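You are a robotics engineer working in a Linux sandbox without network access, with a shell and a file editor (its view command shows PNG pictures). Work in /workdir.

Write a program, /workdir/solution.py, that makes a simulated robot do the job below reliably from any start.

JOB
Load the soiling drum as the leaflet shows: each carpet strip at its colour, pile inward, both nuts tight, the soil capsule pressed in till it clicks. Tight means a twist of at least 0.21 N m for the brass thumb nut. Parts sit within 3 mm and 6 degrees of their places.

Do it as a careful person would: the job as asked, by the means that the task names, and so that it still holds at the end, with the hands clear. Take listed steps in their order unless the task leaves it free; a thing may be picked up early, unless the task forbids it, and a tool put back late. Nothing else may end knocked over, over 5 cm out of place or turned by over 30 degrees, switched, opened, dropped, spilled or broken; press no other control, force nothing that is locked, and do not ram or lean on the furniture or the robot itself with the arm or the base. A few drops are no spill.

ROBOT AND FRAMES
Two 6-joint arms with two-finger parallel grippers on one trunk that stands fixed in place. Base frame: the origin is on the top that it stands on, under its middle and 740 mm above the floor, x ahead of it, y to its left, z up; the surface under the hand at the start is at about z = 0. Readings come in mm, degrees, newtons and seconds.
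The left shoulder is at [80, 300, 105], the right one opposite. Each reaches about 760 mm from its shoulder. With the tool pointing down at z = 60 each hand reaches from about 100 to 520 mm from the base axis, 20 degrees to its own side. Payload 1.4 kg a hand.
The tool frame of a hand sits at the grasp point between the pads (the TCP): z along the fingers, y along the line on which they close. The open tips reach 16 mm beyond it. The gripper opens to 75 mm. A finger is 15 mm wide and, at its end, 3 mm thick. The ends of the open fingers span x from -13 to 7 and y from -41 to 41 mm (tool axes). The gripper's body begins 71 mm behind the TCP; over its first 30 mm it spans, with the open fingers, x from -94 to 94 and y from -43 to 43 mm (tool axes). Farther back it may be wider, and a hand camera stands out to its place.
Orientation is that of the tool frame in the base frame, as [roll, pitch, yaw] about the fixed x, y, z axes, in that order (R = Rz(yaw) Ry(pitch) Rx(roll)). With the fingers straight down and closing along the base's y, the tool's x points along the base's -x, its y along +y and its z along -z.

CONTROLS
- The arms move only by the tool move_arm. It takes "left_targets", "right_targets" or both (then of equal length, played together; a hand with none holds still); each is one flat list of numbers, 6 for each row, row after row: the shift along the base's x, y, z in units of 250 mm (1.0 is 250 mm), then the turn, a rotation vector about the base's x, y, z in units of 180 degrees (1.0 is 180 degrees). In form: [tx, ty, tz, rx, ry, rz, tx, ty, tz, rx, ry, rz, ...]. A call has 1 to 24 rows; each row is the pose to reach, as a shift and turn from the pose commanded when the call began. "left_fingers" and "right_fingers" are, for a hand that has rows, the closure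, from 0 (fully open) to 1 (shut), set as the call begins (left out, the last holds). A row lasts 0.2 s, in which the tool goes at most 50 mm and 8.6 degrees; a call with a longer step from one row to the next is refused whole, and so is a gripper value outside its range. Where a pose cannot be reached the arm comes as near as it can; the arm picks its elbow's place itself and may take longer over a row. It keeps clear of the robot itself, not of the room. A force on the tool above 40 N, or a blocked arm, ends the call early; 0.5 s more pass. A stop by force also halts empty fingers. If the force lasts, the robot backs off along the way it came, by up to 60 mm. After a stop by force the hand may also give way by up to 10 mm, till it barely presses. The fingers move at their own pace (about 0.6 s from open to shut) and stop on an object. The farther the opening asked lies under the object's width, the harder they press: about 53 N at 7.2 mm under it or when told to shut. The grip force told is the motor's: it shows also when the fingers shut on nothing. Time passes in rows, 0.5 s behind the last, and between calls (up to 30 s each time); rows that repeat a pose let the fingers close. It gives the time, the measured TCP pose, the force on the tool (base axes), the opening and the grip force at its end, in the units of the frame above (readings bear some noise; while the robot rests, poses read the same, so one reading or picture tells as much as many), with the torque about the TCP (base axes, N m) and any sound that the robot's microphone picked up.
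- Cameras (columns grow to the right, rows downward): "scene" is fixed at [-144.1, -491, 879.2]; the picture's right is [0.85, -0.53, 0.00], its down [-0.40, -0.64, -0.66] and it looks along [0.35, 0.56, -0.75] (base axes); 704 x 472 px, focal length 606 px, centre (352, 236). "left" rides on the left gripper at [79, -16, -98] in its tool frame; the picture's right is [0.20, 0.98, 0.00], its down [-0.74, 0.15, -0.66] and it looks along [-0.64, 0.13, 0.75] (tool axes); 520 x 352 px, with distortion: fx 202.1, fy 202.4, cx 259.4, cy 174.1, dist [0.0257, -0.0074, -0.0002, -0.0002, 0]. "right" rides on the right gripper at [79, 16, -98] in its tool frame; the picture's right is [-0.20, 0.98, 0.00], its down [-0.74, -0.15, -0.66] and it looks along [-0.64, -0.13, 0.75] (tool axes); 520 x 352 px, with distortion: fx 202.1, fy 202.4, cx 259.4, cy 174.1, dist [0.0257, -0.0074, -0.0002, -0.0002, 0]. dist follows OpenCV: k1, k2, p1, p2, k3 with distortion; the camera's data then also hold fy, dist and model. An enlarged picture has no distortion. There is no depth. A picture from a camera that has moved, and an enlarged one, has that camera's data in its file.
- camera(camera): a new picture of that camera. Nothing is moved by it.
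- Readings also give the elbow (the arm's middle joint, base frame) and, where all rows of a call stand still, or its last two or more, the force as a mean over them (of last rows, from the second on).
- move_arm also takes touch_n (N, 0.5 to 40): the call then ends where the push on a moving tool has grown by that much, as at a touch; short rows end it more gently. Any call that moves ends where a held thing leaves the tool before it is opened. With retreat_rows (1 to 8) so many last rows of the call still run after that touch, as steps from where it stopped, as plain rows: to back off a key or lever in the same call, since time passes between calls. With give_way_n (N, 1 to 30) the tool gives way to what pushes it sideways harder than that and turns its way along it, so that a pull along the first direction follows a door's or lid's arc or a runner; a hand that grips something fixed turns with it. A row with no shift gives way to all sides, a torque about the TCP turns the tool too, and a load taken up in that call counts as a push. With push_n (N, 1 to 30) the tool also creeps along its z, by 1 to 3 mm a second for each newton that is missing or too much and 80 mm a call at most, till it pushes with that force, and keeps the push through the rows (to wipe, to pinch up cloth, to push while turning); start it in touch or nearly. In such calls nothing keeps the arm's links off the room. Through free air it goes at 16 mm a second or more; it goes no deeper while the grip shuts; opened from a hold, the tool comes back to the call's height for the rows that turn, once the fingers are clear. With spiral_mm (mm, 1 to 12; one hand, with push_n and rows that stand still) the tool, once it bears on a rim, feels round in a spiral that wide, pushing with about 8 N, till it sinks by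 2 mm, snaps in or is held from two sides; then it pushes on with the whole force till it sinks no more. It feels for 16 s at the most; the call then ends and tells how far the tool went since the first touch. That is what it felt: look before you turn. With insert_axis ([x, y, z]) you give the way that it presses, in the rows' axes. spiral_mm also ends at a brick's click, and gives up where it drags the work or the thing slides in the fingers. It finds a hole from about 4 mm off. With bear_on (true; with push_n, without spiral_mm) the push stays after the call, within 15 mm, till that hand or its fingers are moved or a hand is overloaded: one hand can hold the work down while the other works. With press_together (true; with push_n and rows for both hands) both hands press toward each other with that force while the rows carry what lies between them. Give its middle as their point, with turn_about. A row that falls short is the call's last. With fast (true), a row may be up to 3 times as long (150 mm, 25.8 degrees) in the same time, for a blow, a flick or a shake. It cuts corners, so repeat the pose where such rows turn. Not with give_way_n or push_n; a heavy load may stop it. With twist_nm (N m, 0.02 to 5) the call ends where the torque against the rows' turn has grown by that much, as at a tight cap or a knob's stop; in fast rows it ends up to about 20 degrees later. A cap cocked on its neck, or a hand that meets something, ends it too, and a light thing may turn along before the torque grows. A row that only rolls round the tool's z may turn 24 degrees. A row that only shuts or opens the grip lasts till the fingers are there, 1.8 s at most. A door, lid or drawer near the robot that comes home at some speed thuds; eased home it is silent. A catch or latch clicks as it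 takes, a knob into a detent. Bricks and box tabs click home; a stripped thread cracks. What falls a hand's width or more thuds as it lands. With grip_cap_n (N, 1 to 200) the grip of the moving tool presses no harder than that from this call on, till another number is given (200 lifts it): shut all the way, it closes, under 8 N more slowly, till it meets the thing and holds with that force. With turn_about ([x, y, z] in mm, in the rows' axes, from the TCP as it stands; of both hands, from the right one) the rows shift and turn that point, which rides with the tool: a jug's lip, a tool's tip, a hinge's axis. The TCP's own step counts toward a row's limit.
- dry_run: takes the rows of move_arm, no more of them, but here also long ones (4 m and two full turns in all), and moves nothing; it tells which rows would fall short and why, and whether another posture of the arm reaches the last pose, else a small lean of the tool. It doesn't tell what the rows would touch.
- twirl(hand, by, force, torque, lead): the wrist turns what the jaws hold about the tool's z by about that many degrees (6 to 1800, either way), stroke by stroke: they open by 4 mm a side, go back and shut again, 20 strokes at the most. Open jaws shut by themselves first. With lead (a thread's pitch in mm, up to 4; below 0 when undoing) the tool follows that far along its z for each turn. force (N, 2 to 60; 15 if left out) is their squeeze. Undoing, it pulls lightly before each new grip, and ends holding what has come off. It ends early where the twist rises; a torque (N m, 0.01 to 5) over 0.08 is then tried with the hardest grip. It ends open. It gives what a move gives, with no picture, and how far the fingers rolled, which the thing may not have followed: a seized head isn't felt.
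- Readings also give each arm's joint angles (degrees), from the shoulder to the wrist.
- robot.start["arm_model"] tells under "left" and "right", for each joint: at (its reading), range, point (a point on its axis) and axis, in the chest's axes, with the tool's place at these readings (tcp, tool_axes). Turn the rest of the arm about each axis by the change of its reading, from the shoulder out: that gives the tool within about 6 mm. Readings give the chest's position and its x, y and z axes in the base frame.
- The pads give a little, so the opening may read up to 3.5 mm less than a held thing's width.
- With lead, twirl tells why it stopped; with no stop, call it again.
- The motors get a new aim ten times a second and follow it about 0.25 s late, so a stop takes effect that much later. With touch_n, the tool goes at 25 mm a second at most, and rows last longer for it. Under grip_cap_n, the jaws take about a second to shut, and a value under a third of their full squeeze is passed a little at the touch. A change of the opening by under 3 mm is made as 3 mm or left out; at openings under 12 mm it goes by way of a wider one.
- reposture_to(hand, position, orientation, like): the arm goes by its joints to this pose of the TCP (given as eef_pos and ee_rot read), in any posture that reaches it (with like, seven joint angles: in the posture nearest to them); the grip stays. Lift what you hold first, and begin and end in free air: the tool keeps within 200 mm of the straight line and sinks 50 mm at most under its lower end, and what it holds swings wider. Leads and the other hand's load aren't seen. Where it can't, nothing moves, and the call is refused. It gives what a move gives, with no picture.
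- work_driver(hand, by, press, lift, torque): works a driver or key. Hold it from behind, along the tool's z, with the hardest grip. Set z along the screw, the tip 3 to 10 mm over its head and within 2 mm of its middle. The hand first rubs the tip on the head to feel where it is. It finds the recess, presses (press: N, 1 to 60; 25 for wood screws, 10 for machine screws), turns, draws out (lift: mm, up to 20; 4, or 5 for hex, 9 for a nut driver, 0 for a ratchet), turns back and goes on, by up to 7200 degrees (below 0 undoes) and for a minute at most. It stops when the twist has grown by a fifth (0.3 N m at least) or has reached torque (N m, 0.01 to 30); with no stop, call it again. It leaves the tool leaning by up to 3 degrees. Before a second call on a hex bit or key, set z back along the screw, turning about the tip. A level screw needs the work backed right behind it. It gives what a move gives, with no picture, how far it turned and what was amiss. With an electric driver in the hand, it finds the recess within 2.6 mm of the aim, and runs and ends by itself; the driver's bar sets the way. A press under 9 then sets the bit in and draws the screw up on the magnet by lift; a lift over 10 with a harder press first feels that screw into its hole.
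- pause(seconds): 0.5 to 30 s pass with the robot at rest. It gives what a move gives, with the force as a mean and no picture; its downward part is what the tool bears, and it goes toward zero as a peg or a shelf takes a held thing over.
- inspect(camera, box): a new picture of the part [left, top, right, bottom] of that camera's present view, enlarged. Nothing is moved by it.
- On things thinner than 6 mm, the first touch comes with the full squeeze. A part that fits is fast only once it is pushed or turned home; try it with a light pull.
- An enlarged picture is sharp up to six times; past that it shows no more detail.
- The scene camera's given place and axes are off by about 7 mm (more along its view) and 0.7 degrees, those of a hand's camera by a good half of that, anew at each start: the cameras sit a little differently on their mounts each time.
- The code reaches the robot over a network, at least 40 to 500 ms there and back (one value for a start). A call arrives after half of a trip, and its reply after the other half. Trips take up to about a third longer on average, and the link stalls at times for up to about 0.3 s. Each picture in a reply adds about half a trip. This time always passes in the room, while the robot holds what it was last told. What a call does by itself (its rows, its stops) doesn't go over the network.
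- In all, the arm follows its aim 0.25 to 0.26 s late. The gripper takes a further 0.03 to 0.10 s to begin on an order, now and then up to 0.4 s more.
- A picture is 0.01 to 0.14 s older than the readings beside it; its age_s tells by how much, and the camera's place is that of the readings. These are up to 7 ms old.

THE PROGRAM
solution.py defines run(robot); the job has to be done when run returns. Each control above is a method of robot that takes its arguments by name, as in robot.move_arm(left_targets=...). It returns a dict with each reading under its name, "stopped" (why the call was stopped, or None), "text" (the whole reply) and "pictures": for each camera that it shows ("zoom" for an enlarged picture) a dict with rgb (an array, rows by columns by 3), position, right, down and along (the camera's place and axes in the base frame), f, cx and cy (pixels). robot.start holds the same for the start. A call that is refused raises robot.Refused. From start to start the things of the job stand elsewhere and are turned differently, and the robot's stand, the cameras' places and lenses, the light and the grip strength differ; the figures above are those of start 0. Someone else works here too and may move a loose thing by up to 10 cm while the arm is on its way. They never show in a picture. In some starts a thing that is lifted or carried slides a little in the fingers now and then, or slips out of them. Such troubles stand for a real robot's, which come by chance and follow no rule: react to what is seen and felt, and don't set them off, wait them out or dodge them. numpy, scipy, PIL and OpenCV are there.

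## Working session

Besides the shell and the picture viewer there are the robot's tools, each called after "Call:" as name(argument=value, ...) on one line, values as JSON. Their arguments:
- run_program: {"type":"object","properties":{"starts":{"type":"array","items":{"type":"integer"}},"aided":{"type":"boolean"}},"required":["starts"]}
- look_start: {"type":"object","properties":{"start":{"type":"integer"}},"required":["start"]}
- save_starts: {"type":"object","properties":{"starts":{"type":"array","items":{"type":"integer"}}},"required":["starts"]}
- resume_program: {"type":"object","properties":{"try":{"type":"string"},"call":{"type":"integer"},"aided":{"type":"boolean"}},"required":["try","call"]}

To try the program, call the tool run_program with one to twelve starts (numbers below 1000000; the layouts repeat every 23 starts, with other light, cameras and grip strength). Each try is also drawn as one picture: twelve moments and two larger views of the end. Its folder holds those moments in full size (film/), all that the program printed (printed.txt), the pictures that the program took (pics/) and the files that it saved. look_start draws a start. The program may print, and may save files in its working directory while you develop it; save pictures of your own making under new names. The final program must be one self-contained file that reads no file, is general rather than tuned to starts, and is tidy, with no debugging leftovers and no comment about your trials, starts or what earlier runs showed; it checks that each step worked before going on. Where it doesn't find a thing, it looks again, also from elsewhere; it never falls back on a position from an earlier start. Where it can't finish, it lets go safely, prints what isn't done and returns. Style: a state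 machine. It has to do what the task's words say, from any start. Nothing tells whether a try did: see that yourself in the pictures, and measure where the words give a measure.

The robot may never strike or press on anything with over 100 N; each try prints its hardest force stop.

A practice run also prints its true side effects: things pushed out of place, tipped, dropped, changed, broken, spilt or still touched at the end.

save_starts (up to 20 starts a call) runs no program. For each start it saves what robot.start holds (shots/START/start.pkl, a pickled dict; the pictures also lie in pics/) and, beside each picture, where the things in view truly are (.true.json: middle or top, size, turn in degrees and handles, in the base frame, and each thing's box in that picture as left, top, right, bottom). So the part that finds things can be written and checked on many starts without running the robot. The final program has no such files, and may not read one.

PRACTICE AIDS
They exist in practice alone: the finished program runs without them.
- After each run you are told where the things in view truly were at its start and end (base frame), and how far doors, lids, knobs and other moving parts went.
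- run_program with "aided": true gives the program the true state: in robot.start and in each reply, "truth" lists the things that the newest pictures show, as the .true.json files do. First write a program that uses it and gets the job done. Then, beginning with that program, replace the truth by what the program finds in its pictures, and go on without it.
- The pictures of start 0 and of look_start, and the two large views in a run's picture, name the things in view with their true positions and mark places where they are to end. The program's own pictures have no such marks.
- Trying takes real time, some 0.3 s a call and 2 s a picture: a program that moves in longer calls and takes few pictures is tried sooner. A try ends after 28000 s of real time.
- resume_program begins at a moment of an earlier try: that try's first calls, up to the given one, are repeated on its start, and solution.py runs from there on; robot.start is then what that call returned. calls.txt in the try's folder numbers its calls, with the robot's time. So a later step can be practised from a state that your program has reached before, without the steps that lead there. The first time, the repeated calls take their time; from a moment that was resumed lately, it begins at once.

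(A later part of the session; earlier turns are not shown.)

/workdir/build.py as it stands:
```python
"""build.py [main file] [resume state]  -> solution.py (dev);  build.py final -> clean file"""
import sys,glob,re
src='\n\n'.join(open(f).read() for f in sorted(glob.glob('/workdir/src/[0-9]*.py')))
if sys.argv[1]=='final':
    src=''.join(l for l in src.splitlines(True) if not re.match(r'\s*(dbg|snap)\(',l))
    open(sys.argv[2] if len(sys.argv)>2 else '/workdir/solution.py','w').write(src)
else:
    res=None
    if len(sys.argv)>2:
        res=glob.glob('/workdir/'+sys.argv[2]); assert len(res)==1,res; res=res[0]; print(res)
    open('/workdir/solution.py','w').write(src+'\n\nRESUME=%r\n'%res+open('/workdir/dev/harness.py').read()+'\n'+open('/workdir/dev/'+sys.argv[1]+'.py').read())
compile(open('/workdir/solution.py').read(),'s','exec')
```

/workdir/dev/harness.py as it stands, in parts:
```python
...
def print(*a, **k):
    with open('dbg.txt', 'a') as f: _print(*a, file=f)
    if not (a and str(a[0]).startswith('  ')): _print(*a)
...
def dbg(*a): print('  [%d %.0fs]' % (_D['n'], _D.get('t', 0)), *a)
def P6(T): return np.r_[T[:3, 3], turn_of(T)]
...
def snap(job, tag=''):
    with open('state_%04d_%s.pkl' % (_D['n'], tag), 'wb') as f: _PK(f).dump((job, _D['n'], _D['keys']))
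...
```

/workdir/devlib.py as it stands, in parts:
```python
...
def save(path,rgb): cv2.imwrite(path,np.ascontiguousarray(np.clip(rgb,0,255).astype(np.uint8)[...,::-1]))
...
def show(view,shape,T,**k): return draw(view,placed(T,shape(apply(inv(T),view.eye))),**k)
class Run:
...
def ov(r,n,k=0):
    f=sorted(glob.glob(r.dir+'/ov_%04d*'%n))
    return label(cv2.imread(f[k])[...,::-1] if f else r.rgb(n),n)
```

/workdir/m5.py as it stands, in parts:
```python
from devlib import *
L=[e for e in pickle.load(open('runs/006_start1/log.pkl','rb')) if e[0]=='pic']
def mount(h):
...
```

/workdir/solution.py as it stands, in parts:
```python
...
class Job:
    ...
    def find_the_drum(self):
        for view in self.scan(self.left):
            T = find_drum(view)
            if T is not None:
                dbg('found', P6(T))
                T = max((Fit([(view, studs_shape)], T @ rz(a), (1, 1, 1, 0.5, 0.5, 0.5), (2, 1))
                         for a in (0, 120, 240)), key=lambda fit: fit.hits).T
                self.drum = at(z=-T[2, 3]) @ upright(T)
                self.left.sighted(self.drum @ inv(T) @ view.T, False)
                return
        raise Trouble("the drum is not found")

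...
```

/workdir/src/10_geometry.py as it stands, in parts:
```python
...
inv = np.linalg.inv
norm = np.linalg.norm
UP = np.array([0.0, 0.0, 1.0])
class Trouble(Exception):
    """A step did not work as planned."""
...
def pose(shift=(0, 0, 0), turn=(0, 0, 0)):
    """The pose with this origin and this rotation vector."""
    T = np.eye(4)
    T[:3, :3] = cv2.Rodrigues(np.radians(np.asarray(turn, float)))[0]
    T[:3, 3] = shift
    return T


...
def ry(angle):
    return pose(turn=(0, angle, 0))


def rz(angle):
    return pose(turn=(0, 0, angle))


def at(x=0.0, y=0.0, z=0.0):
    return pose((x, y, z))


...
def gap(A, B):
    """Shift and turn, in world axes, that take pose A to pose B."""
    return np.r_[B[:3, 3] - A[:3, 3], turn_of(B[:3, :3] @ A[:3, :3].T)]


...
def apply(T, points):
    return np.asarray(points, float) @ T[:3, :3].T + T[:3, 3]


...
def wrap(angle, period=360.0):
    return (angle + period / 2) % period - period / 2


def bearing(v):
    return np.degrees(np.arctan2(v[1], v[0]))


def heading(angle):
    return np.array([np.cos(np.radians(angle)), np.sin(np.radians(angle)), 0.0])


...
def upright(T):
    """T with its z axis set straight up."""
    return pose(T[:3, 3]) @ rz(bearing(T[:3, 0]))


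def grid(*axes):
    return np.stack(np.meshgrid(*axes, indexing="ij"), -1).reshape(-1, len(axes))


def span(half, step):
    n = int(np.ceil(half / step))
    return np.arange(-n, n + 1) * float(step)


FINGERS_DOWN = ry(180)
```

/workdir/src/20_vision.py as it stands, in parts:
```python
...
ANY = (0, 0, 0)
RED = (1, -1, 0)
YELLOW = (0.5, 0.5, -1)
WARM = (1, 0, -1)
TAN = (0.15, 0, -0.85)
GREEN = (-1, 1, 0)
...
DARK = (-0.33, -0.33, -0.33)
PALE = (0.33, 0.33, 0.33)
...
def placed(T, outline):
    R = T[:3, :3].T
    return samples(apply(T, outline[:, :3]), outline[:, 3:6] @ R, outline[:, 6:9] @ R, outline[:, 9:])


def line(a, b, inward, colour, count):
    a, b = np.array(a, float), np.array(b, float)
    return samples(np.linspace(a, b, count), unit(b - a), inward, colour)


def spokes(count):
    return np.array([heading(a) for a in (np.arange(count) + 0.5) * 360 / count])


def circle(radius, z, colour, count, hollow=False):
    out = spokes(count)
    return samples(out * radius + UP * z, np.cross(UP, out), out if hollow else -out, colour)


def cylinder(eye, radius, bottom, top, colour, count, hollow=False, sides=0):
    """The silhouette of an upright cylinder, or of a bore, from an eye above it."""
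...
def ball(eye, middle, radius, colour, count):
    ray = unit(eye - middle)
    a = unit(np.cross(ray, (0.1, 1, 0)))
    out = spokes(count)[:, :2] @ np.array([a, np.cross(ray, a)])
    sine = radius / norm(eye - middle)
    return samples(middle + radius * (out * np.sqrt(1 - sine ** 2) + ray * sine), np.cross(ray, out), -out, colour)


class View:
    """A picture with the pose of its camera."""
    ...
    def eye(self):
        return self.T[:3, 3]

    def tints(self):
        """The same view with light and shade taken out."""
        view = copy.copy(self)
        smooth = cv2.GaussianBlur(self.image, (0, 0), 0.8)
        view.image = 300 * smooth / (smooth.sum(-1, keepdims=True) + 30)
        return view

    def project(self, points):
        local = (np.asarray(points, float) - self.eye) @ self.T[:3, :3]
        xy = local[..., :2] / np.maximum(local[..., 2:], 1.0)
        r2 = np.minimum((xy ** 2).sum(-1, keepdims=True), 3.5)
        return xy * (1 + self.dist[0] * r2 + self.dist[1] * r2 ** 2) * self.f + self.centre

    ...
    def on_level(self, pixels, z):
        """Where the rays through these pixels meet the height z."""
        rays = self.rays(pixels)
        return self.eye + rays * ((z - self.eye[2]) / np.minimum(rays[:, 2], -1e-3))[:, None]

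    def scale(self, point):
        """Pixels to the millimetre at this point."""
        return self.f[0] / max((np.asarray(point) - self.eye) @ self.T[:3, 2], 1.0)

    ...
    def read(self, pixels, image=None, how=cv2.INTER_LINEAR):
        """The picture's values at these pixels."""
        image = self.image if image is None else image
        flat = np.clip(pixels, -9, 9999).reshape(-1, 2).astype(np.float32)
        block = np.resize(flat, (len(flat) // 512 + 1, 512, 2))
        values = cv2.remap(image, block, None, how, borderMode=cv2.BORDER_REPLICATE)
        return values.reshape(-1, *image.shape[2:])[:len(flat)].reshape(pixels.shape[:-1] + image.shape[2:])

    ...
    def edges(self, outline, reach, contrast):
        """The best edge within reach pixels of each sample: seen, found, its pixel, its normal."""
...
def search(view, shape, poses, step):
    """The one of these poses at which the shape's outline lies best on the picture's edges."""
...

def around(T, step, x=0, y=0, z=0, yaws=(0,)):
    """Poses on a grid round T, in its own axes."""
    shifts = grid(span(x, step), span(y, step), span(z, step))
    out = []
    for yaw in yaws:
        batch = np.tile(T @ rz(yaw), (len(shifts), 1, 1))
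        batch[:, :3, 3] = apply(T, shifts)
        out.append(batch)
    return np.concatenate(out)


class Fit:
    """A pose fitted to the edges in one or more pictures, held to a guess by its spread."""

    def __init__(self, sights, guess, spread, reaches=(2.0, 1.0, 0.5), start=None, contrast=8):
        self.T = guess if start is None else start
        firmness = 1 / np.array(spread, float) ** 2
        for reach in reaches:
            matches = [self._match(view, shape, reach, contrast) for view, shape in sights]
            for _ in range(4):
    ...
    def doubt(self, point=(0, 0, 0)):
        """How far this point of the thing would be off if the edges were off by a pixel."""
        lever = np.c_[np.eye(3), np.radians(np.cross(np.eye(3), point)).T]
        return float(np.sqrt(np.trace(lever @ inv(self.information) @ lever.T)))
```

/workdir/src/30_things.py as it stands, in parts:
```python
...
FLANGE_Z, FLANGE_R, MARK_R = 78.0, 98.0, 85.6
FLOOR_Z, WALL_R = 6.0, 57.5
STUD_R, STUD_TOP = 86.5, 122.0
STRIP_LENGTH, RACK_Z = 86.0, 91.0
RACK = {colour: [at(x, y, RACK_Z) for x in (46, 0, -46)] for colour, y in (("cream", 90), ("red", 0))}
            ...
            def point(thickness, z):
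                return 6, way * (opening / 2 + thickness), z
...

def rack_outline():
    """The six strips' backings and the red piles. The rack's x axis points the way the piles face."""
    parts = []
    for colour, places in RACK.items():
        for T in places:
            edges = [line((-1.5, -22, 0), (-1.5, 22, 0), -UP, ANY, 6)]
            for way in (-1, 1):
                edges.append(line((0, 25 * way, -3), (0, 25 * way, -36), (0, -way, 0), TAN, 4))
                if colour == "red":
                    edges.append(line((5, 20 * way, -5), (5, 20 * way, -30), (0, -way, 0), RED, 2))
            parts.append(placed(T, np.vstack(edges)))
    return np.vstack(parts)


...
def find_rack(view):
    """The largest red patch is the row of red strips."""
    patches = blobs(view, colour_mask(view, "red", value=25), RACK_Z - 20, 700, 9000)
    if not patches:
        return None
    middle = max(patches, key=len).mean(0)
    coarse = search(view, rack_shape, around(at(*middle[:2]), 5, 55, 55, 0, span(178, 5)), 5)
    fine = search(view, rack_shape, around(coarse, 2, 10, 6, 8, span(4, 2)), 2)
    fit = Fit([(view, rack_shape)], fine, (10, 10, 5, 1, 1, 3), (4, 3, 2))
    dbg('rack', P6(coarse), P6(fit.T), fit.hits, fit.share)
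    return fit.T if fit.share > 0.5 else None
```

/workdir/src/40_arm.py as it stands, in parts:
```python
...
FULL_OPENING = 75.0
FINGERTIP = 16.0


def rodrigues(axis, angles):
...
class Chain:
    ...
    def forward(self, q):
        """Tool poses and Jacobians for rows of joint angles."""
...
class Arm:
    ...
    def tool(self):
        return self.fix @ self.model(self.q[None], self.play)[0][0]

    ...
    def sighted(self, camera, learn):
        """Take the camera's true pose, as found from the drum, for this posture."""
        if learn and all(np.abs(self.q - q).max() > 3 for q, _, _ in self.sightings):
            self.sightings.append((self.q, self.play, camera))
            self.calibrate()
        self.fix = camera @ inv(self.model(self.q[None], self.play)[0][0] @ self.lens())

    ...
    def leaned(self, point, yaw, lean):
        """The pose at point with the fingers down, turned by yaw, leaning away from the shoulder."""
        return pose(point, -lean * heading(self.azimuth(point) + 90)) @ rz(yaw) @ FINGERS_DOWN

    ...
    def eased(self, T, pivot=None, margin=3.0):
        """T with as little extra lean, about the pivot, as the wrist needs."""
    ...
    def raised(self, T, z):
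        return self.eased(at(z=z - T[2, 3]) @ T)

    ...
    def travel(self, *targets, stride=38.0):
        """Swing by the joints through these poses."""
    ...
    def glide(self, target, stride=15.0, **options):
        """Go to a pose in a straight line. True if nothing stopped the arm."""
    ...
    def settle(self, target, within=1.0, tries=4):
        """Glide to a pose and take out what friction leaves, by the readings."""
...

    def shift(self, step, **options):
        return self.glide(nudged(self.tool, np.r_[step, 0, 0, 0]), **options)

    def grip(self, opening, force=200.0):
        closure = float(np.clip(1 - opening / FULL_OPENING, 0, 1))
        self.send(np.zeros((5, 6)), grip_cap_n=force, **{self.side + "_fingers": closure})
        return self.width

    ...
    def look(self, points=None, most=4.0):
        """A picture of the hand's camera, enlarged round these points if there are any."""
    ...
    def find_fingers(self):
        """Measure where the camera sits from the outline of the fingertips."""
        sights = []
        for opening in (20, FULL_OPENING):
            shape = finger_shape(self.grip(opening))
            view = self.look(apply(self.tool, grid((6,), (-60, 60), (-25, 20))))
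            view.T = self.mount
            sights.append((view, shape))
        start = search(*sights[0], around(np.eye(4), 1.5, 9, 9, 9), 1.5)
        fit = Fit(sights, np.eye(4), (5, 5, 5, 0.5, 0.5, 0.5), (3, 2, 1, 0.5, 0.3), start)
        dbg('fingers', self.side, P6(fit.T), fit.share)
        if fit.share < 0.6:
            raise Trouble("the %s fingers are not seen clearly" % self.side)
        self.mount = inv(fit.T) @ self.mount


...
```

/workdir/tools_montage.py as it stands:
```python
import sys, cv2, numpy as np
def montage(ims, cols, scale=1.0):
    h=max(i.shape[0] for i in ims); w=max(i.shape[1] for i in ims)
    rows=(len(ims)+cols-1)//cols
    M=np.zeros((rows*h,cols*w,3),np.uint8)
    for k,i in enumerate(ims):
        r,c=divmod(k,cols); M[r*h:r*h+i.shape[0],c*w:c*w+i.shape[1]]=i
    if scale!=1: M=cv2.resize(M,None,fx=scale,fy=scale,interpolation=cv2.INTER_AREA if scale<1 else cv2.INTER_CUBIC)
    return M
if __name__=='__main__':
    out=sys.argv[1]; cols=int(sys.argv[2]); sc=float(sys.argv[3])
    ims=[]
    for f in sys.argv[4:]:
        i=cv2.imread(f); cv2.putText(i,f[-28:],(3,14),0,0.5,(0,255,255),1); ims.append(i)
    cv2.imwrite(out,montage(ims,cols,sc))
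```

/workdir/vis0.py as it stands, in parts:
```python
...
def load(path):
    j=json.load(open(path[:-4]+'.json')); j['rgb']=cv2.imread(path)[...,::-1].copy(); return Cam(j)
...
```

```bash
cd /workdir && python3 - <<'E'
s=open('/workdir/src/30_things.py').read()
s=s.replace('''def rack_outline''','''def strip_top_shape(eye):
    parts = []
    for way in (-1, 1):
        parts.append(line((-1, 25 * way, 0), (1, 25 * way, 0), (0, -way, 0), WARM, 4))
    return np.vstack(parts + [line((-1.5, -23, 0), (-1.5, 23, 0), (1, 0, 0), WARM, 10)])


def strip_face_shape(eye):
    """The upper part of a strip, seen from before or behind."""
    far = -1.5 * np.sign(eye[0])
    parts = [line((far, -23, 0), (far, 23, 0), (-far, 0, 0), TAN, 12)]
    for way in (-1, 1):
        x = far if eye[1] * way > 25 else -far
        parts.append(line((x, 25 * way, -2), (x, 25 * way, -30), (0, -way, 0), TAN, 8))
    return np.vstack(parts)


def pile_colour(view, T):
    """The colour of the pile of the strip at T, or None."""
    red, green, blue = np.median(view.read(view.project(apply(T, grid((3, 5, 7), span(16, 2), (-2,))))), 0)
    if red < 1.25 * blue:
        return None
    return "red" if red - green > 1.8 * (green - blue) else "cream"


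def rack_outline''')
open('/workdir/src/30_things.py','w').write(s)
s=open('/workdir/src/40_arm.py').read()
s=s.replace('''    def shift(self''','''    def lower(self, target, stride=5.0, touch=8.0):
        """Go down to a pose, ready to meet something. Returns how far the hand stays above it."""
        self.glide(target, stride, touch_n=touch)
        return self.tool[2, 3] - target[2, 3]

    def rise(self, z=SAFE_Z):
        """Go straight up to at least this height."""
        if self.tool[2, 3] < z - 3:
            self.glide(self.raised(self.tool, z), 20)

    def shift(self''')
s=s.replace("FINGERTIP = 16.0\n","FINGERTIP = 16.0\nSAFE_Z = 160.0\n")
open('/workdir/src/40_arm.py','w').write(s)
E
cat > src/50_bench.py <<'E'
# ---------------------------------------------------------------- the bench

# Viewpoints: swing toward the other arm, radius, height, lean.
SCANS = [(45, 180, 190, 16), (5, 180, 190, 16), (80, 180, 190, 16), (-35, 180, 190, 16),
         (60, 140, 150, 5), (10, 140, 150, 5), (-35, 260, 200, 22), (20, 280, 200, 22), (60, 280, 200, 22)]
PARKED = (0, 180, 200, 20)

# Postures over the drum that calibrate an arm: roll, distance short of the middle, height, lean.
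POSTURES = {"left": [(0, 20, 190, 12), (-70, 0, 180, 10), (30, -50, 165, 8), (80, 0, 175, 8), (0, 80, 160, 10)],
            "right": [(0, 110, 180, 20), (-50, 40, 160, 22), (50, 40, 160, 22), (0, 30, 160, 24)]}


class Bench(Rig):
    """The robot with what it knows of the drum."""

    def __init__(self, robot):
        super().__init__(robot)
        self.drum = None
        self.rack = None

    def park(self, arm):
        arm.rise()
        target = arm.eased(arm.station(*PARKED))
        if norm(gap(arm.tool, target)[:3]) > 40:
            arm.travel(target)

    def take_over(self, arm):
        """Get the other arm out of this one's way."""
        self.park(self.right if arm is self.left else self.left)

    def scan(self, arm, toward=None):
        """Pictures from one viewpoint after another, beginning with those that face this point."""
        stations = [arm.eased(arm.station(*station)) for station in SCANS]
        if toward is not None:
            stations.sort(key=lambda T: norm(apply(T, (0, 0, 250))[:2] - toward[:2]))
        arm.rise()
        for station in stations:
            arm.travel(station)
            yield arm.look()

    def find_fingers(self, arm):
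        for inward in (60, 20, 85):
            arm.travel(arm.station(inward, 170, 150, 5))
            if arm.find_fingers():
                return self.park(arm)
        raise Trouble("the %s fingers are not seen clearly" % arm.side)

    def find_drum(self):
        for view in self.scan(self.left):
            T = find_drum(view)
            if T is not None:
                dbg('found', P6(T))
                self.drum = at(z=-T[2, 3]) @ upright(T)
                self.left.sighted(self.drum @ inv(T) @ view.T, False)
                return
        raise Trouble("the drum is not found")

    def sight_drum(self, arm, learn=False):
        """Look at the drum and correct the arm's pose by it. Returns the view."""
        for wide in (not arm.sightings, True):
            view = arm.look(apply(self.drum, spokes(12) * (FLANGE_R + (40 if wide else 10)) + UP * FLANGE_Z))
            start = self.drum
            if wide:
                start = search(view, drum_shape, around(self.drum, 4, 40, 40, 20, span(4, 4)), 4)
            fit = Fit([(view, drum_shape)], self.drum, (20, 20, 20, 4, 4, 4), (6, 3, 1.5, 0.8, 0.5), start)
            dbg('drum', arm.side, gap(self.drum, fit.T), fit.hits, round(fit.share, 2), round(fit.doubt((0, 0, 78)), 2))
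            if fit.hits > 70 and fit.share > 0.45:
                view.T = self.drum @ inv(fit.T) @ view.T
                arm.sighted(view.T, learn)
                return view
        raise Trouble("the drum is not seen clearly")

    def calibrate(self, arm):
        middle = self.drum[:3, 3]
        azimuth = arm.azimuth(middle)
        views = []
        for roll, back, z, lean in POSTURES[arm.side]:
            arm.travel(arm.eased(arm.leaned(middle - back * heading(azimuth) + UP * z, azimuth + roll, lean)))
            views.append(self.sight_drum(arm, True))
        dbg(arm.terms)
        return views

    def find_studs(self, views):
        """The marks repeat after a third of a turn; the studs tell which way the drum stands."""
        fits = [Fit([(view, studs_shape) for view in views], self.drum @ rz(a), [0.3] * 6, (1.5, 1))
                for a in (0, 120, 240)]
        dbg('studs', [fit.hits for fit in fits])
        self.drum = self.drum @ rz(120 * np.argmax([fit.hits for fit in fits]))

    def find_rack(self):
        for view in self.scan(self.left):
            rack = find_rack(view)
            if rack is not None:
                self.rack = upright(rack)
                return
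        raise Trouble("the strips are not found")
E
cat > src/52_strip.py <<'E'
# ---------------------------------------------------------------- the parts

def pinch(point, yaw, lean, depth=12.0):
    """The tool pose that pinches this point, heading yaw, the fingers leaning forward."""
    return pose(point) @ rz(yaw) @ ry(-lean) @ FINGERS_DOWN @ at(z=-depth)


class Part:
    """Something to be found, picked up, put in its place and checked."""

    name = ""
    widths = (0, 0)

    def __init__(self, bench, arm):
        self.bench, self.arm = bench, arm
        self.lying = None
        self.held = None
        self.picked_at = None

    @property
    def carried(self):
        return self.arm.tool @ self.held

    def in_hand(self):
        return self.held is not None and self.widths[0] < self.arm.width < self.widths[1]

    def take(self, grasp, opening, force=200.0):
        """Come down on the part with this grasp, given in its own frame, and shut the fingers."""
        arm, target = self.arm, self.lying @ grasp
        arm.settle(at(z=16) @ target, 1.5, 2)
        if arm.lower(target) > 5:
            raise Trouble("the fingers met something")
        arm.settle(target, 1.2, 2)
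        arm.grip(0, force)
        dbg('take', self.name, arm.width, gap(target, arm.tool))
        self.held, self.picked_at = inv(grasp), arm.tool
        if not self.in_hand():
            raise Trouble("the grip missed")

    def let_go(self, spread=8.0):
        self.arm.grip(self.arm.width + spread)
        self.held = None


class Strip(Part):
    widths = (7.5, 12.5)
    LEAN = 15.0

    def __init__(self, bench, colour, index):
        super().__init__(bench, bench.left)
        self.name = "%s strip %d" % (colour, index + 1)
        self.colour, self.index = colour, index
        azimuth = self.arm.azimuth(bench.drum[:3, 3])
        slots = [bench.drum @ rz(a + 60 * (colour == "red")) @ at(SLOT_R, 0, FLOOR_Z + STRIP_LENGTH) @ rz(180)
                 for a in (0, 120, 240)]
        self.slot = sorted(slots, key=lambda T: -T[:3, 1] @ heading(azimuth))[index]
        way = np.sign(self.slot[:3, 1] @ heading(azimuth))
        self.grasp = pinch((4, 0, -8), 90 * way, self.LEAN)

    def find(self):
        bench, arm = self.bench, self.arm
        if bench.rack is None:
            bench.find_rack()
        places = sorted((bench.rack @ T for T in RACK[self.colour]), key=lambda T: -norm(T[:3, 3] - arm.foot))
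        guess = places[self.index]
        azimuth = arm.azimuth(guess[:3, 3])
        for turn in (0, 25, -25):
            yaw = azimuth + wrap(bearing(guess[:3, 0]) - azimuth, 180) + turn
            arm.travel(arm.eased(pinch(guess[:3, 3] + UP * 62, yaw, 10)))
            if turn == 0:
                arm.grip(32)
            view = arm.look(apply(guess, grid((-20, 20), (-45, 45), (-40, 10))))
            start = search(view, strip_face_shape, around(guess, 1.5, 9, 12, 0, span(4, 4)), 1.5)
            fit = Fit([(view, strip_face_shape)], guess, (5, 5, 0.5, 1, 1.5, 3), (2, 1, 0.6), start)
            dbg('strip', P6(inv(guess) @ fit.T), fit.share, pile_colour(view, fit.T))
            if fit.share > 0.6 and pile_colour(view, fit.T) == self.colour:
                self.lying = upright(fit.T)
                return
        raise Trouble("it is not in the rack")

    def pick(self):
        arm = self.arm
        arm.travel(arm.eased(at(z=40) @ self.lying @ self.grasp))
        self.take(self.grasp, 32)
        arm.shift(UP * 40)
        arm.rise(185)

    def over(self, z, aside=(0, 0)):
        """The tool pose that has the strip's foot at the height z over its slot."""
        strip = self.slot @ at(*aside, z - FLOOR_Z)
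        return self.arm.eased(strip @ inv(self.held), apply(strip, -UP * STRIP_LENGTH), 1.5)

    def measure(self):
        """See how the strip sits in the fingers."""
        arm, guess = self.arm, self.arm.tool @ inv(self.grasp)
        view = arm.look(apply(self.carried, grid((-10, 20), (-33, 33), (-94, 5)))).tints()
        poses = [self.carried @ pose((0, y, z), (a, b, 0))
                 for y, z, a, b in grid(span(6, 1.5), span(9, 1.5), span(12, 1), span(2, 1))]
        start = search(view, strip_edge_shape, poses, 1.0)
        fit = Fit([(view, strip_edge_shape)], guess, (0.5, 2, 3, 4, 1.5, 0.5), (2, 1, 0.5), start, 4)
        dbg('held', P6(inv(guess) @ fit.T), apply(inv(guess) @ fit.T, (0, 0, -86)), round(fit.share, 2), arm.width)
        if fit.share > 0.45:
            self.held = inv(arm.tool) @ fit.T

    def enter(self):
        """Set the strip's foot into the mouth of its slot. True if it went in."""
        arm = self.arm
        arm.glide(self.over(GUIDE_Z + 8))
        arm.settle(self.over(GUIDE_Z + 5), 0.6, 3)
        dbg('aim', P6(inv(self.slot) @ self.carried @ at(z=-86)))
        lag = arm.lower(self.over(GUIDE_Z - 7), 3, 6)
        dbg('lag', lag, arm.force)
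        if lag > 3.5:
            now = arm.tool
            for aside in ((1.5, 0), (0, 1.8), (-1.5, 0), (0, -1.8)):
                arm.glide(self.over(GUIDE_Z - 4, aside))
                dbg('wiggle', P6(inv(self.slot) @ self.carried @ at(z=-86)), arm.force)
                if arm.tool[2, 3] < now[2, 3] - 2:
                    break
            lag = arm.lower(self.over(GUIDE_Z - 9), 3, 6)
            dbg('lag', lag, arm.force)
        return lag < 3.5

    def place(self):
        arm = self.arm
        arm.travel(arm.raised(arm.tool, 222), self.over(STUD_TOP + 10))
        for _ in range(4):
            arm.glide(self.over(GUIDE_Z + 16))
            self.bench.sight_drum(arm, True)
            self.measure()
            if self.enter():
                break
        else:
            raise Trouble("it does not enter its slot")
        tip_over_foot = apply(inv(self.held), UP * FINGERTIP)[2] + STRIP_LENGTH
        for z in (45, max(FLOOR_Z + 1.5, COLLAR_Z + 0.5 - tip_over_foot)):
            lag = arm.lower(self.over(z))
            dbg('down', z, lag, arm.force)
            if lag > 6:
                raise Trouble("it sticks in its slot")
        self.let_go()
        arm.shift(UP * 45)

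    def check(self):
        view = self.bench.sight_drum(self.arm)
        view = self.arm.look(apply(self.slot, grid((-15, 20), (-35, 35), (-10, 10))))
        fit = Fit([(view.tints(), strip_top_shape)], self.slot, (0.7, 0.7, 4, 0.3, 0.3, 0.5), (3, 1.5, 0.8), contrast=4)
        off = inv(self.slot) @ fit.T
        dbg('check', P6(off), fit.share, pile_colour(view, fit.T))
        self.arm.rise()
        return fit.share > 0.5 and norm(off[:3, 3]) < 4
E
cat > src/60_job.py <<'E'
# ---------------------------------------------------------------- the state machine

class Job:
    """Each state is a method that does its step and names the next state."""

    TRIES = 5

    def __init__(self, robot):
        self.bench = Bench(robot)
        self.parts = None
        self.failures = 0
        self.state = "wake"

    @property
    def part(self):
        return self.parts[0]

    def step(self):
        snap(self, self.state)
        dbg('==', self.state, self.part.name if self.parts else '')
        try:
            self.state = getattr(self, self.state)()
        except Trouble as trouble:
            print("%s, %s: %s" % (self.part.name if self.parts else "bench", self.state, trouble))
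            self.failures += 1
            self.state = "end" if self.state == "stop" else "recover" if self.failures < self.TRIES else "stop"

    def wake(self):
        bench = self.bench
        for arm in (bench.left, bench.right):
            bench.park(arm)
        for arm in (bench.left, bench.right):
            bench.find_fingers(arm)
        return "survey"

    def survey(self):
        bench = self.bench
        bench.find_drum()
        bench.find_studs(bench.calibrate(bench.left))
        self.parts = [Strip(bench, colour, i) for colour in ("cream", "red") for i in range(3)]
        return "find"

    def find(self):
        self.bench.take_over(self.part.arm)
        self.part.find()
        return "pick"

    def pick(self):
        self.part.pick()
        return "place"

    def place(self):
        self.part.place()
        return "check"

    def check(self):
        if not self.part.check():
            raise Trouble("it is not in its place")
        self.parts.pop(0)
        self.failures = 0
        return "find" if self.parts else "stop"

    def recover(self):
        return "stop"

    def stop(self):
        for arm in (self.bench.left, self.bench.right):
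            self.bench.park(arm)
        return "end"


def run(robot):
    job = Job(robot)
    while job.state != "end":
        job.step()
E
python3 - <<'E'
s=open('/workdir/src/30_things.py').read()
s=s.replace("FLOOR_Z, WALL_R = 6.0, 57.5","FLOOR_Z, SLOT_R, GUIDE_Z, COLLAR_Z = 6.0, 55.3, 77.0, 81.5")
s=s.replace('''    return fit.T if fit.share > 0.5 else None''','''    return fit.T if fit.share > 0.55 and fit.hits > 50 else None''')
open('/workdir/src/30_things.py','w').write(s)
s=open('/workdir/src/40_arm.py').read()
s=s.replace('''        if fit.share < 0.6:
            raise Trouble("the %s fingers are not seen clearly" % self.side)
        self.mount = inv(fit.T) @ self.mount
''','''        if fit.share > 0.7:
            self.mount = inv(fit.T) @ self.mount
        return fit.share > 0.7
''').replace("outline of the fingertips.","outline of the fingertips. True if they were seen.")
open('/workdir/src/40_arm.py','w').write(s)
E
cat > dev/all.py <<'E'
def main(job):
    while job.state != "end":
        job.step()
E
python3 build.py all
```

```text
(no output)
```

Call:
run_program(starts=[2,5,15,30])

```text
start 2: the program ran to its end; ended at 343 s after 188 calls; force stops 0; side effects: none; picture: runs/009_start2/film.png
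truly, at the start (base frame, mm): cream carpet strip middle [312.0, 285.0, 48.0], turned -90.0 degrees; red carpet strip middle [312.0, 375.0, 48.0], turned -90.0 degrees; cream carpet strip middle [358.0, 285.0, 48.0], turned -90.0 degrees; red carpet strip middle [358.0, 375.0, 48.0], turned -90.0 degrees; cream carpet strip middle [404.0, 285.0, 48.0], turned -90.0 degrees; red carpet strip middle [404.0, 375.0, 48.0], turned -90.0 degrees; studded tumbler middle [121.0, -130.0, 19.0], turned -123.0 degrees; orange seal ring middle [265.0, 565.0, 8.0], turned -104.0 degrees; clear drum lid middle [367.0, -151.0, 17.0], turned -89.0 degrees; brass thumb nut middle [157.0, 48.0, 10.0], turned -60.0 degrees; brass thumb nut middle [207.0, -136.0, 10.0], turned -109.0 degrees; soil capsule middle [240.0, 440.0, 34.0], turned -90.0 degrees; notebook middle [575.0, -370.0, 7.0], turned -86.0 degrees; soiling drum middle [295.0, 110.0, 61.0], turned -90.0 degrees; leaflet middle [585.0, 111.0, 133.0], turned -90.0 degrees
truly, at the end (base frame, mm): cream carpet strip middle [269.0, 66.0, 49.0], turned 150.0 degrees; red carpet strip middle [244.0, 111.0, 49.0], turned 90.0 degrees; cream carpet strip middle [270.0, 154.0, 49.0], turned 30.0 degrees; red carpet strip middle [321.0, 66.0, 49.0], turned -150.0 degrees; cream carpet strip middle [346.0, 110.0, 49.0], turned -90.0 degrees; red carpet strip middle [320.0, 154.0, 49.0], turned -30.0 degrees; studded tumbler middle [121.0, -130.0, 19.0], turned -123.0 degrees; orange seal ring middle [265.0, 565.0, 8.0], turned -104.0 degrees; clear drum lid middle [367.0, -151.0, 17.0], turned -89.0 degrees; brass thumb nut middle [157.0, 48.0, 10.0], turned -60.0 degrees; brass thumb nut middle [207.0, -136.0, 10.0],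 turned -109.0 degrees; soil capsule middle [240.0, 440.0, 34.0], turned -90.0 degrees; soiling drum middle [295.0, 110.0, 61.0], turned -90.0 degrees; notebook middle [575.0, -370.0, 7.0], turned -86.0 degrees; leaflet middle [585.0, 111.0, 133.0], turned -90.0 degrees
real 712 s cpu 51 s calls 188 robot 342 s

start 5: the program ran to its end; ended at 189 s after 114 calls; force stops 0; side effects: none; picture: runs/009_start5/film.png
truly, at the start (base frame, mm): cream carpet strip middle [312.0, 285.0, 48.0], turned -90.0 degrees; red carpet strip middle [312.0, 375.0, 48.0], turned -90.0 degrees; cream carpet strip middle [358.0, 285.0, 48.0], turned -90.0 degrees; red carpet strip middle [358.0, 375.0, 48.0], turned -90.0 degrees; cream carpet strip middle [404.0, 285.0, 48.0], turned -90.0 degrees; red carpet strip middle [404.0, 375.0, 48.0], turned -90.0 degrees; studded tumbler middle [167.0, -215.0, 19.0], turned -61.0 degrees; orange seal ring middle [316.0, 555.0, 8.0], turned -93.0 degrees; clear drum lid middle [365.0, -140.0, 17.0], turned -90.0 degrees; brass thumb nut middle [94.0, 19.0, 10.0], turned -66.0 degrees; brass thumb nut middle [234.0, -78.0, 10.0], turned -106.0 degrees; soil capsule middle [240.0, 440.0, 34.0], turned -90.0 degrees; notebook middle [575.0, -370.0, 7.0], turned -86.0 degrees; soiling drum middle [295.0, 110.0, 61.0], turned -90.0 degrees; leaflet middle [586.0, 57.0, 133.0], turned -90.0 degrees
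truly, at the end (base frame, mm): cream carpet strip middle [269.0, 66.0, 49.0], turned 150.0 degrees; red carpet strip middle [312.0, 375.0, 48.0], turned -90.0 degrees; cream carpet strip middle [269.0, 154.0, 49.0], turned 30.0 degrees; red carpet strip middle [358.0, 375.0, 48.0], turned -90.0 degrees; cream carpet strip middle [346.0, 111.0, 49.0], turned -90.0 degrees; red carpet strip middle [404.0, 375.0, 48.0], turned -90.0 degrees; studded tumbler middle [167.0, -215.0, 19.0], turned -61.0 degrees; orange seal ring middle [316.0, 555.0, 8.0], turned -93.0 degrees; clear drum lid middle [365.0, -140.0, 17.0], turned -90.0 degrees; brass thumb nut middle [94.0, 19.0, 10.0], turned -66.0 degrees; soil capsule middle [240.0, 440.0, 34.0], turned -90.0 degrees; soiling drum middle [295.0, 110.0, 61.0], turned -90.0 degrees; notebook middle [575.0, -370.0, 7.0], turned -86.0 degrees; leaflet middle [586.0, 57.0, 133.0], turned -90.0 degrees
cream strip 3, check: it is not in its place
real 378 s cpu 27 s calls 114 robot 189 s

start 15: the program ran to its end; ended at 198 s after 112 calls; force stops 0; side effects: none; picture: runs/009_start15/film.png
truly, at the start (base frame, mm): cream carpet strip middle [312.0, 285.0, 48.0], turned -90.0 degrees; red carpet strip middle [312.0, 375.0, 48.0], turned -90.0 degrees; cream carpet strip middle [358.0, 285.0, 48.0], turned -90.0 degrees; red carpet strip middle [358.0, 375.0, 48.0], turned -90.0 degrees; cream carpet strip middle [404.0, 285.0, 48.0], turned -90.0 degrees; red carpet strip middle [404.0, 375.0, 48.0], turned -90.0 degrees; studded tumbler middle [138.0, -210.0, 19.0], turned -88.0 degrees; orange seal ring middle [393.0, 552.0, 8.0], turned -96.0 degrees; clear drum lid middle [375.0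, -149.0, 17.0], turned -92.0 degrees; brass thumb nut middle [129.0, -18.0, 10.0], turned -54.0 degrees; brass thumb nut middle [232.0, -174.0, 10.0], turned -112.0 degrees; soil capsule middle [240.0, 440.0, 34.0], turned -90.0 degrees; notebook middle [575.0, -370.0, 7.0], turned -86.0 degrees; soiling drum middle [295.0, 110.0, 61.0], turned -90.0 degrees; leaflet middle [591.0, 135.0, 133.0], turned -90.0 degrees
truly, at the end (base frame, mm): cream carpet strip middle [269.0, 66.0, 49.0], turned 150.0 degrees; red carpet strip middle [312.0, 375.0, 48.0], turned -90.0 degrees; cream carpet strip middle [270.0, 154.0, 49.0], turned 30.0 degrees; red carpet strip middle [358.0, 375.0, 48.0], turned -90.0 degrees; cream carpet strip middle [346.0, 110.0, 49.0], turned -90.0 degrees; red carpet strip middle [404.0, 375.0, 48.0], turned -90.0 degrees; studded tumbler middle [138.0, -210.0, 19.0], turned -88.0 degrees; orange seal ring middle [393.0, 552.0, 8.0], turned -96.0 degrees; clear drum lid middle [375.0, -149.0, 17.0], turned -92.0 degrees; brass thumb nut middle [129.0, -18.0, 10.0], turned -54.0 degrees; brass thumb nut middle [232.0, -174.0, 10.0], turned -112.0 degrees; soil capsule middle [240.0, 440.0, 34.0], turned -90.0 degrees; soiling drum middle [295.0, 110.0, 61.0], turned -90.0 degrees; notebook middle [575.0, -370.0, 7.0], turned -86.0 degrees; leaflet middle [591.0, 135.0, 133.0], turned -90.0 degrees
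cream strip 3, check: it is not in its place
real 394 s cpu 27 s calls 112 robot 198 s

start 30: the program ran to its end; ended at 278 s after 152 calls; force stops 0; side effects: none; picture: runs/009_start30/film.png
truly, at the start (base frame, mm): cream carpet strip middle [312.0, 285.0, 48.0], turned -90.0 degrees; red carpet strip middle [312.0, 375.0, 48.0], turned -90.0 degrees; cream carpet strip middle [358.0, 285.0, 48.0], turned -90.0 degrees; red carpet strip middle [358.0, 375.0, 48.0], turned -90.0 degrees; cream carpet strip middle [404.0, 285.0, 48.0], turned -90.0 degrees; red carpet strip middle [404.0, 375.0, 48.0], turned -90.0 degrees; studded tumbler middle [208.0, -232.0, 19.0], turned -100.0 degrees; orange seal ring middle [371.0, 531.0, 8.0], turned -96.0 degrees; clear drum lid middle [366.0, -153.0, 17.0], turned -89.0 degrees; brass thumb nut middle [156.0, -22.0, 10.0], turned -83.0 degrees; brass thumb nut middle [114.0, -83.0, 10.0], turned -89.0 degrees; soil capsule middle [240.0, 440.0, 34.0], turned -90.0 degrees; leaflet middle [554.0, 201.0, 133.0], turned -83.0 degrees; notebook middle [575.0, -370.0, 7.0], turned -86.0 degrees; soiling drum middle [295.0, 110.0, 61.0], turned -90.0 degrees
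truly, at the end (base frame, mm): cream carpet strip middle [269.0, 66.0, 49.0], turned 150.0 degrees; red carpet strip middle [312.0, 375.0, 48.0], turned -90.0 degrees; cream carpet strip middle [269.0, 154.0, 49.0], turned 30.0 degrees; red carpet strip middle [320.0, 66.0, 49.0], turned -150.0 degrees; cream carpet strip middle [346.0, 110.0, 49.0], turned -90.0 degrees; red carpet strip middle [321.0, 154.0, 49.0], turned -30.0 degrees; studded tumbler middle [208.0, -232.0, 19.0], turned -100.0 degrees; orange seal ring middle [371.0, 531.0, 8.0], turned -96.0 degrees; clear drum lid middle [366.0, -153.0, 17.0], turned -89.0 degrees; brass thumb nut middle [156.0, -22.0, 10.0], turned -83.0 degrees; brass thumb nut middle [114.0, -83.0, 10.0], turned -89.0 degrees; soil capsule middle [240.0, 440.0, 34.0], turned -90.0 degrees; soiling drum middle [295.0, 110.0, 61.0], turned -90.0 degrees; leaflet middle [554.0, 201.0, 133.0], turned -83.0 degrees; notebook middle [575.0, -370.0, 7.0], turned -86.0 degrees
red strip 2, check: it is not in its place
real 574 s cpu 42 s calls 152 robot 278 s
```

```bash
cd /workdir; rm -f v/a.png; grep -h "aim\|lag\|wiggle\|held\|stopped" runs/009_start{5,30}/dbg.txt | cut -c1-130; grep -h "check \[\|strip \[\|studs" runs/009*/dbg.txt | cut -c1-110; python3 tools_montage.py v/a.png 3 1 $(for s in 5 15 30; do ls runs/009_start$s/ov_* | tail -1; done)
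```

```text
  [48 73s] held [0.09 0.51 2.85 0.1  0.54 0.02] [ -0.72   0.65 -83.15] 0.62 9.6
  [52 84s] aim [  1.    -0.3  -10.4   -0.03  -0.11  -0.12]
  [53 86s] lag 1.1642049651468938 [ 1.2 -0.6  0.6]
  [76 120s] held [-0.06  0.25  3.64 -0.07 -0.13 -0.03] [  0.14   0.15 -82.36] 0.68 9.6
  [80 132s] aim [ -0.48   0.08 -10.69  -0.12   0.17   0.15]
  [81 133s] lag 0.8492916082063857 [0.1 0.1 1. ]
  [101 164s] held [ 0.5  -0.46  0.68 -1.41  1.23 -0.31] [ -1.35  -2.56 -85.27] 0.59 9.6
  [105 175s] aim [ 1.09 -0.12 -9.73  0.   -0.17 -0.08]
  [106 177s] lag -0.27126922345181015 [-0.7 -0.5 -0.4]
  [46 75s] held [0.34 1.12 1.95 0.36 0.72 0.06] [ -0.74   1.67 -84.04] 0.79 9.5
  [48 85s] aim [ 0.55 -0.22 -9.98 -0.03 -0.17 -0.09]
  [49 87s] lag -0.6233394572619773 [ 0.5 -1.3  0.5]
  [69 121s] held [0.33 1.51 1.44 0.11 0.35 0.11] [ -0.19   1.68 -84.56] 0.75 9.5
  [71 131s] aim [ 0.39 -0.18 -9.8  -0.1   0.06 -0.08]
  [72 133s] lag 0.680327895645604 [ 0.2 -0.2 -0.6]
  [92 164s] held [ 0.3  -0.1   0.29 -0.91  0.47 -0.19] [ -0.4   -1.47 -85.7 ] 0.65 9.3
  [94 174s] aim [ -0.47  -0.04 -10.03   0.12   0.12  -0.08]
  [95 176s] lag -0.7126192464357075 [ 1.6 -0.8  0.7]
  [116 209s] held [ 0.22  0.65  2.04 -0.36  1.06  0.05] [ -1.36   0.11 -83.94] 0.73 9.5
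  [118 219s] aim [ -0.07  -0.15 -10.16   0.11  -0.1    0.05]
  [119 221s] lag -0.6508728054975847 [ 1.  -0.1  0.9]
  [139 251s] held [-0.24 -1.06  0.64 -0.66  0.61  0.12] [ -1.16  -2.05 -85.35] 0.36 9.3
  [143 263s] aim [ -0.05  -0.26 -11.23  -0.27   0.84   0.06]
  [144 265s] lag 2.3787107109642136 [-0.8  1.5 -0.2]
  [30 49s] studs [94, 16, 14]
  [35 57s] strip [-1.01 -2.29  0.14 -0.62  0.08 -0.32] 0.9285714285714286 cream
  [58 97s] check [ 0.85 -0.19 -0.3   0.11 -0.    0.2 ] 0.9444444444444444 cream
  [62 104s] strip [ 1.89 -1.56 -0.06  0.49  0.7  -0.87] 0.8214285714285714 cream
  [83 145s] check [ 0.38 -0.31 -0.03  0.13  0.    0.03] 1.0 cream
  [87 151s] strip [ 1.8  -1.97  0.09  0.    0.61 -4.11] 0.75 cream
  [110 193s] check [-1.43 -0.04 -0.54 -0.02 -0.    0.03] 0.5 cream
  [30 50s] studs [91, 11, 14]
  [35 58s] strip [-2.9  -0.77  0.14 -0.52  0.48 -0.44] 0.9642857142857143 cream
  [57 97s] check [ 0.81 -0.5  -0.49  0.16 -0.   -0.02] 1.0 cream
  [61 105s] strip [-0.76 -2.54  0.   -0.14  1.32 -4.33] 0.75 cream
  [83 147s] check [ 0.32 -0.08 -0.3   0.03 -0.    0.07] 0.9444444444444444 cream
  [87 152s] strip [-0.73 -1.74 -0.02 -0.09  1.34 -4.24] 0.7857142857142857 cream
  [109 194s] check [-1.35 -0.03 -0.89 -0.01 -0.   -0.22] 0.6111111111111112 cream
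  [113 201s] strip [-2.48 -0.98  0.09 -0.27  0.86 -0.39] 1.0 red
  [135 242s] check [ 0.33 -0.52 -0.49  0.14 -0.   -0.15] 0.9444444444444444 red
  [139 248s] strip [-0.67 -1.23  0.05 -0.26  1.08 -4.18] 0.7142857142857143 red
  [162 289s] check [-1.24  0.38  0.83 -0.12 -0.   -0.33] 0.6666666666666666 red
  [166 296s] strip [-0.6  -1.54  0.04 -0.3   1.03 -4.24] 0.75 red
  [186 337s] check [ 0.48  0.11 -0.64 -0.01 -0.   -0.06] 0.7777777777777778 red
  [30 50s] studs [94, 20, 11]
  [35 58s] strip [-1.78  0.69  0.07  0.22  0.75  0.27] 0.8571428571428571 cream
  [55 95s] check [ 0.64 -0.58 -0.73  0.19 -0.    0.02] 1.0 cream
  [59 103s] strip [-0.39  0.16  0.06  0.24  0.96 -3.71] 0.7142857142857143 cream
  [78 141s] check [ 0.37 -0.84 -0.66  0.22 -0.   -0.2 ] 1.0 cream
  [82 146s] strip [-0.02  0.34  0.02  0.5   1.23 -3.67] 0.7142857142857143 cream
  [101 184s] check [-1.56 -0.12 -0.67 -0.01  0.   -0.02] 0.5555555555555556 cream
  [105 191s] strip [-1.13  2.11 -0.07  0.18  1.61  0.18] 1.0 red
  [125 229s] check [ 0.52 -0.17 -0.04  0.07  0.   -0.07] 0.9444444444444444 red
  [129 235s] strip [-0.02  0.13  0.05  0.16  1.08 -3.69] 0.7142857142857143 red
  [150 273s] check [-1.65 -0.12 -0.63 -0.01 -0.   -0.04] 0.4444444444444444 red
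  [30 46s] studs [93, 11, 10]
  [37 57s] strip [-1.88  0.33  0.08 -0.55  0.43  1.31] 0.8928571428571429 cream
  [59 93s] check [ 0.75 -0.44 -0.78  0.14 -0.    0.15] 0.8888888888888888 cream
  [63 100s] strip [-0.75  0.91  0.07 -0.17  0.96  1.19] 1.0 cream
  [87 141s] check [ 0.19 -0.43 -0.81  0.11 -0.    0.07] 0.7777777777777778 cream
  [91 146s] strip [-0.74  2.18 -0.    0.    1.37  0.97] 1.0 cream
  [112 184s] check [-1.42 -0.11 -0.4  -0.01 -0.   -0.01] 0.5 cream
```

View /workdir/v/a.png

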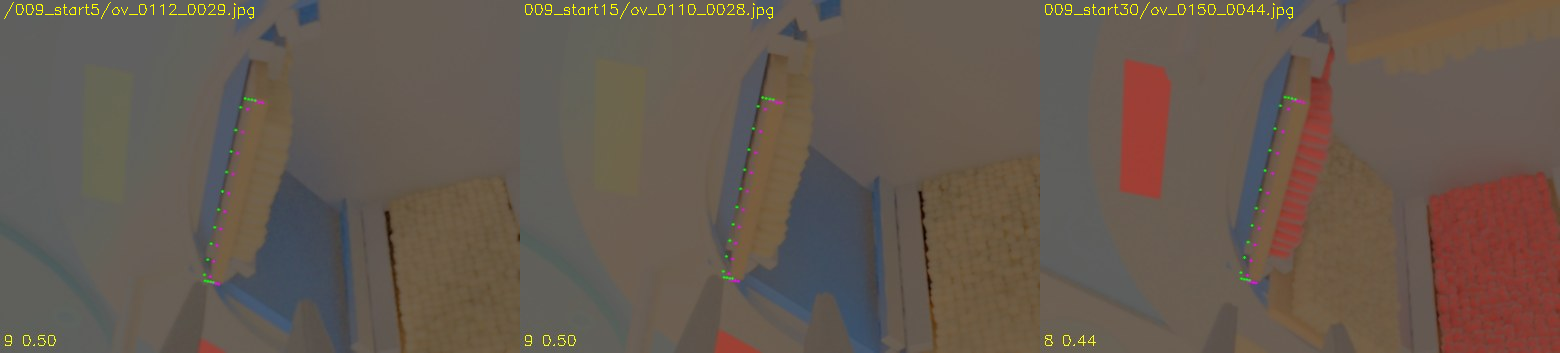

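```bash
cd /workdir && rm -f v/a.png && python3 - <<'E'
s=open('/workdir/src/30_things.py').read()
s=s.replace('''    return np.vstack(parts + [line((-1.5, -23, 0), (-1.5, 23, 0), (1, 0, 0), WARM, 10)])''','''    z = 0 if eye[0] > 0 else FLANGE_Z - FLOOR_Z - STRIP_LENGTH
    return np.vstack(parts + [line((-1.5, -20, z), (-1.5, 20, z), (1, 0, 0), WARM, 10)])''')
open('/workdir/src/30_things.py','w').write(s)
s=open('/workdir/src/20_vision.py').read()
a=s.index("def around"); b=s.index("class Fit")
s=s[:a]+'''def around(T, step, x=0, y=0, z=0, yaws=(0,), rolls=(0,), pitches=(0,)):
    """Poses on a grid round T, in its own axes."""
    steps = grid(span(x, step), span(y, step), span(z, step), rolls, pitches, yaws)
    poses = np.tile(np.eye(4), (len(steps), 1, 1))
    poses[:, :3, :3] = Rotation.from_euler("xyz", steps[:, 3:], degrees=True).as_matrix()
    poses[:, :3, 3] = steps[:, :3]
    return T @ poses


'''+s[b:]
open('/workdir/src/20_vision.py','w').write(s)
s=open('/workdir/src/52_strip.py').read()
s=s.replace('''        poses = [self.carried @ pose((0, y, z), (a, b, 0))
                 for y, z, a, b in grid(span(6, 1.5), span(9, 1.5), span(12, 1), span(2, 1))]
''','''        poses = around(self.carried, 1.5, 0, 6, 9, rolls=span(12, 1), pitches=span(2, 1))
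''')
open('/workdir/src/52_strip.py','w').write(s)
E
cat > t5.py <<'E'
from devlib import *
from scipy.optimize import minimize
L=pickle.load(open('runs/006_start1/log.pkl','rb'))
def fitdims(v,mk,p0,T,z_fixed=True,reach=(4,2,1,.6),spread=(10,10,.1,2,2,30)):
    p=np.array(p0,float)
    for r in reach:
        for it in range(2):
            f=Fit([(v,mk(p))],T,spread,(r,)); T=f.T
            eye=apply(inv(T),v.eye); o=mk(p)(eye)
            seen,found,px,nm=v.edges(placed(T,o),max(1.5,r*v.scale(T[:3,3])),8)
            def res(q): 
                TT=T@at(q[-2],q[-1])
                return np.r_[((v.project(apply(TT,mk(q[:-2])(eye)[found,:3]))-px[found])*nm[found]).sum(1),(q[:-2]-p0)*.05]
            q=least_squares(res,np.r_[p,0,0],loss='cauchy',f_scale=1).x; p=q[:-2]; T=T@at(q[-2],q[-1])
    print(p,P6(T),f.share); return show(v,mk(p),T,sc=1)
ims=[]
v=View(L[16][4])
def tumb(p):
    def shape(eye):
        parts=[]
        for k in range(6):
            m=p[0]*(0.8165*heading(60*k)+UP*0.5774*(1-2*(k%2)))+UP*19
            parts.append(ball(eye,m,p[1],YELLOW,24))
        return np.vstack(parts)
    return shape
c=v.on_level([285,180],19)[0]
T=search(v,tumb([19,9]),around(at(c[0],c[1]),2,10,10,0,span(60,5)),2)
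ims.append(fitdims(v,tumb,[19,9],T))
v=View(L[20][4]); c=v.on_level([276,197],20)[0]
ims.append(fitdims(v,lambda p:lambda e:np.vstack([cylinder(e,p[0],20-p[3],20,YELLOW,60),circle(p[1],19,DARK,24),circle(p[2],20,ANY,24)]),[13.8,3.2,4.2,20],at(c[0],c[1]),reach=(1,.6,.4)))
v=View(L[24][4]); c=v.on_level([266,220],34)[0]
ims.append(fitdims(v,lambda p:lambda e:np.vstack([cylinder(e,p[0],p[2],34,DARK,60,sides=8),circle(p[1],32.5,DARK,24),circle(p[3],34,ANY,24)]),[16,8.5,5,10],at(c[0],c[1]),reach=(2,1,.6,.4)))
v=View(L[25][4]); c=v.on_level([262,211],5)[0]
ims.append(fitdims(v,lambda p:lambda e:np.vstack([circle(p[0],5,PALE,30),circle(p[1],5,PALE,24,True)]),[6.5,4.3],at(c[0],c[1]),reach=(1,.6,.4)))
v=View(L[31][4]); c=v.on_level([290,231],64)[0]
ims.append(fitdims(v,lambda p:lambda e:cylinder(e,p[0],p[1],63,GREEN,60),[13,50],at(c[0],c[1]),reach=(2,1,.6)))
r=Run('007_start2'); v=r.view(46); c=v.on_level([300,143],16)[0]
ims.append(fitdims(v,lambda p:lambda e:np.vstack([cylinder(e,p[0],0,p[2],RED,90),cylinder(e,p[1],0,p[2],RED,90,True)]),[78.5,68.5,16],at(c[0],c[1]),reach=(6,4,2,1),spread=(10,10,.1,.3,.3,1)))
r=Run('009_start2'); ims+= [ov(r,35),ov(r,61),ov(r,139)]
save('v/a.png',montage(ims,3,1))
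E
python3 t5.py
```

```text
[17.84  9.18] [ 122.18 -102.72   -0.06    1.24    2.47  -14.55] 0.5
[13.5   3.35  4.13  1.95] [ 237.51 -124.59    0.      1.71    1.76   -5.24] 0.7129629629629629
[17.92  9.5   9.8   8.91] [ 374.6  -134.      0.02    2.32    0.63  -28.06] 0.6048387096774194
[6.33 4.21] [378.84 -42.81  -0.     1.66   0.65  15.23] 0.9814814814814815
[13.05 46.69] [240.45 454.65   0.02   2.24  -0.46  -3.67] 1.0
[81.7  71.82 14.56] [282.57 567.5    0.04   1.35  -0.16  -0.01] 0.8444444444444444
```

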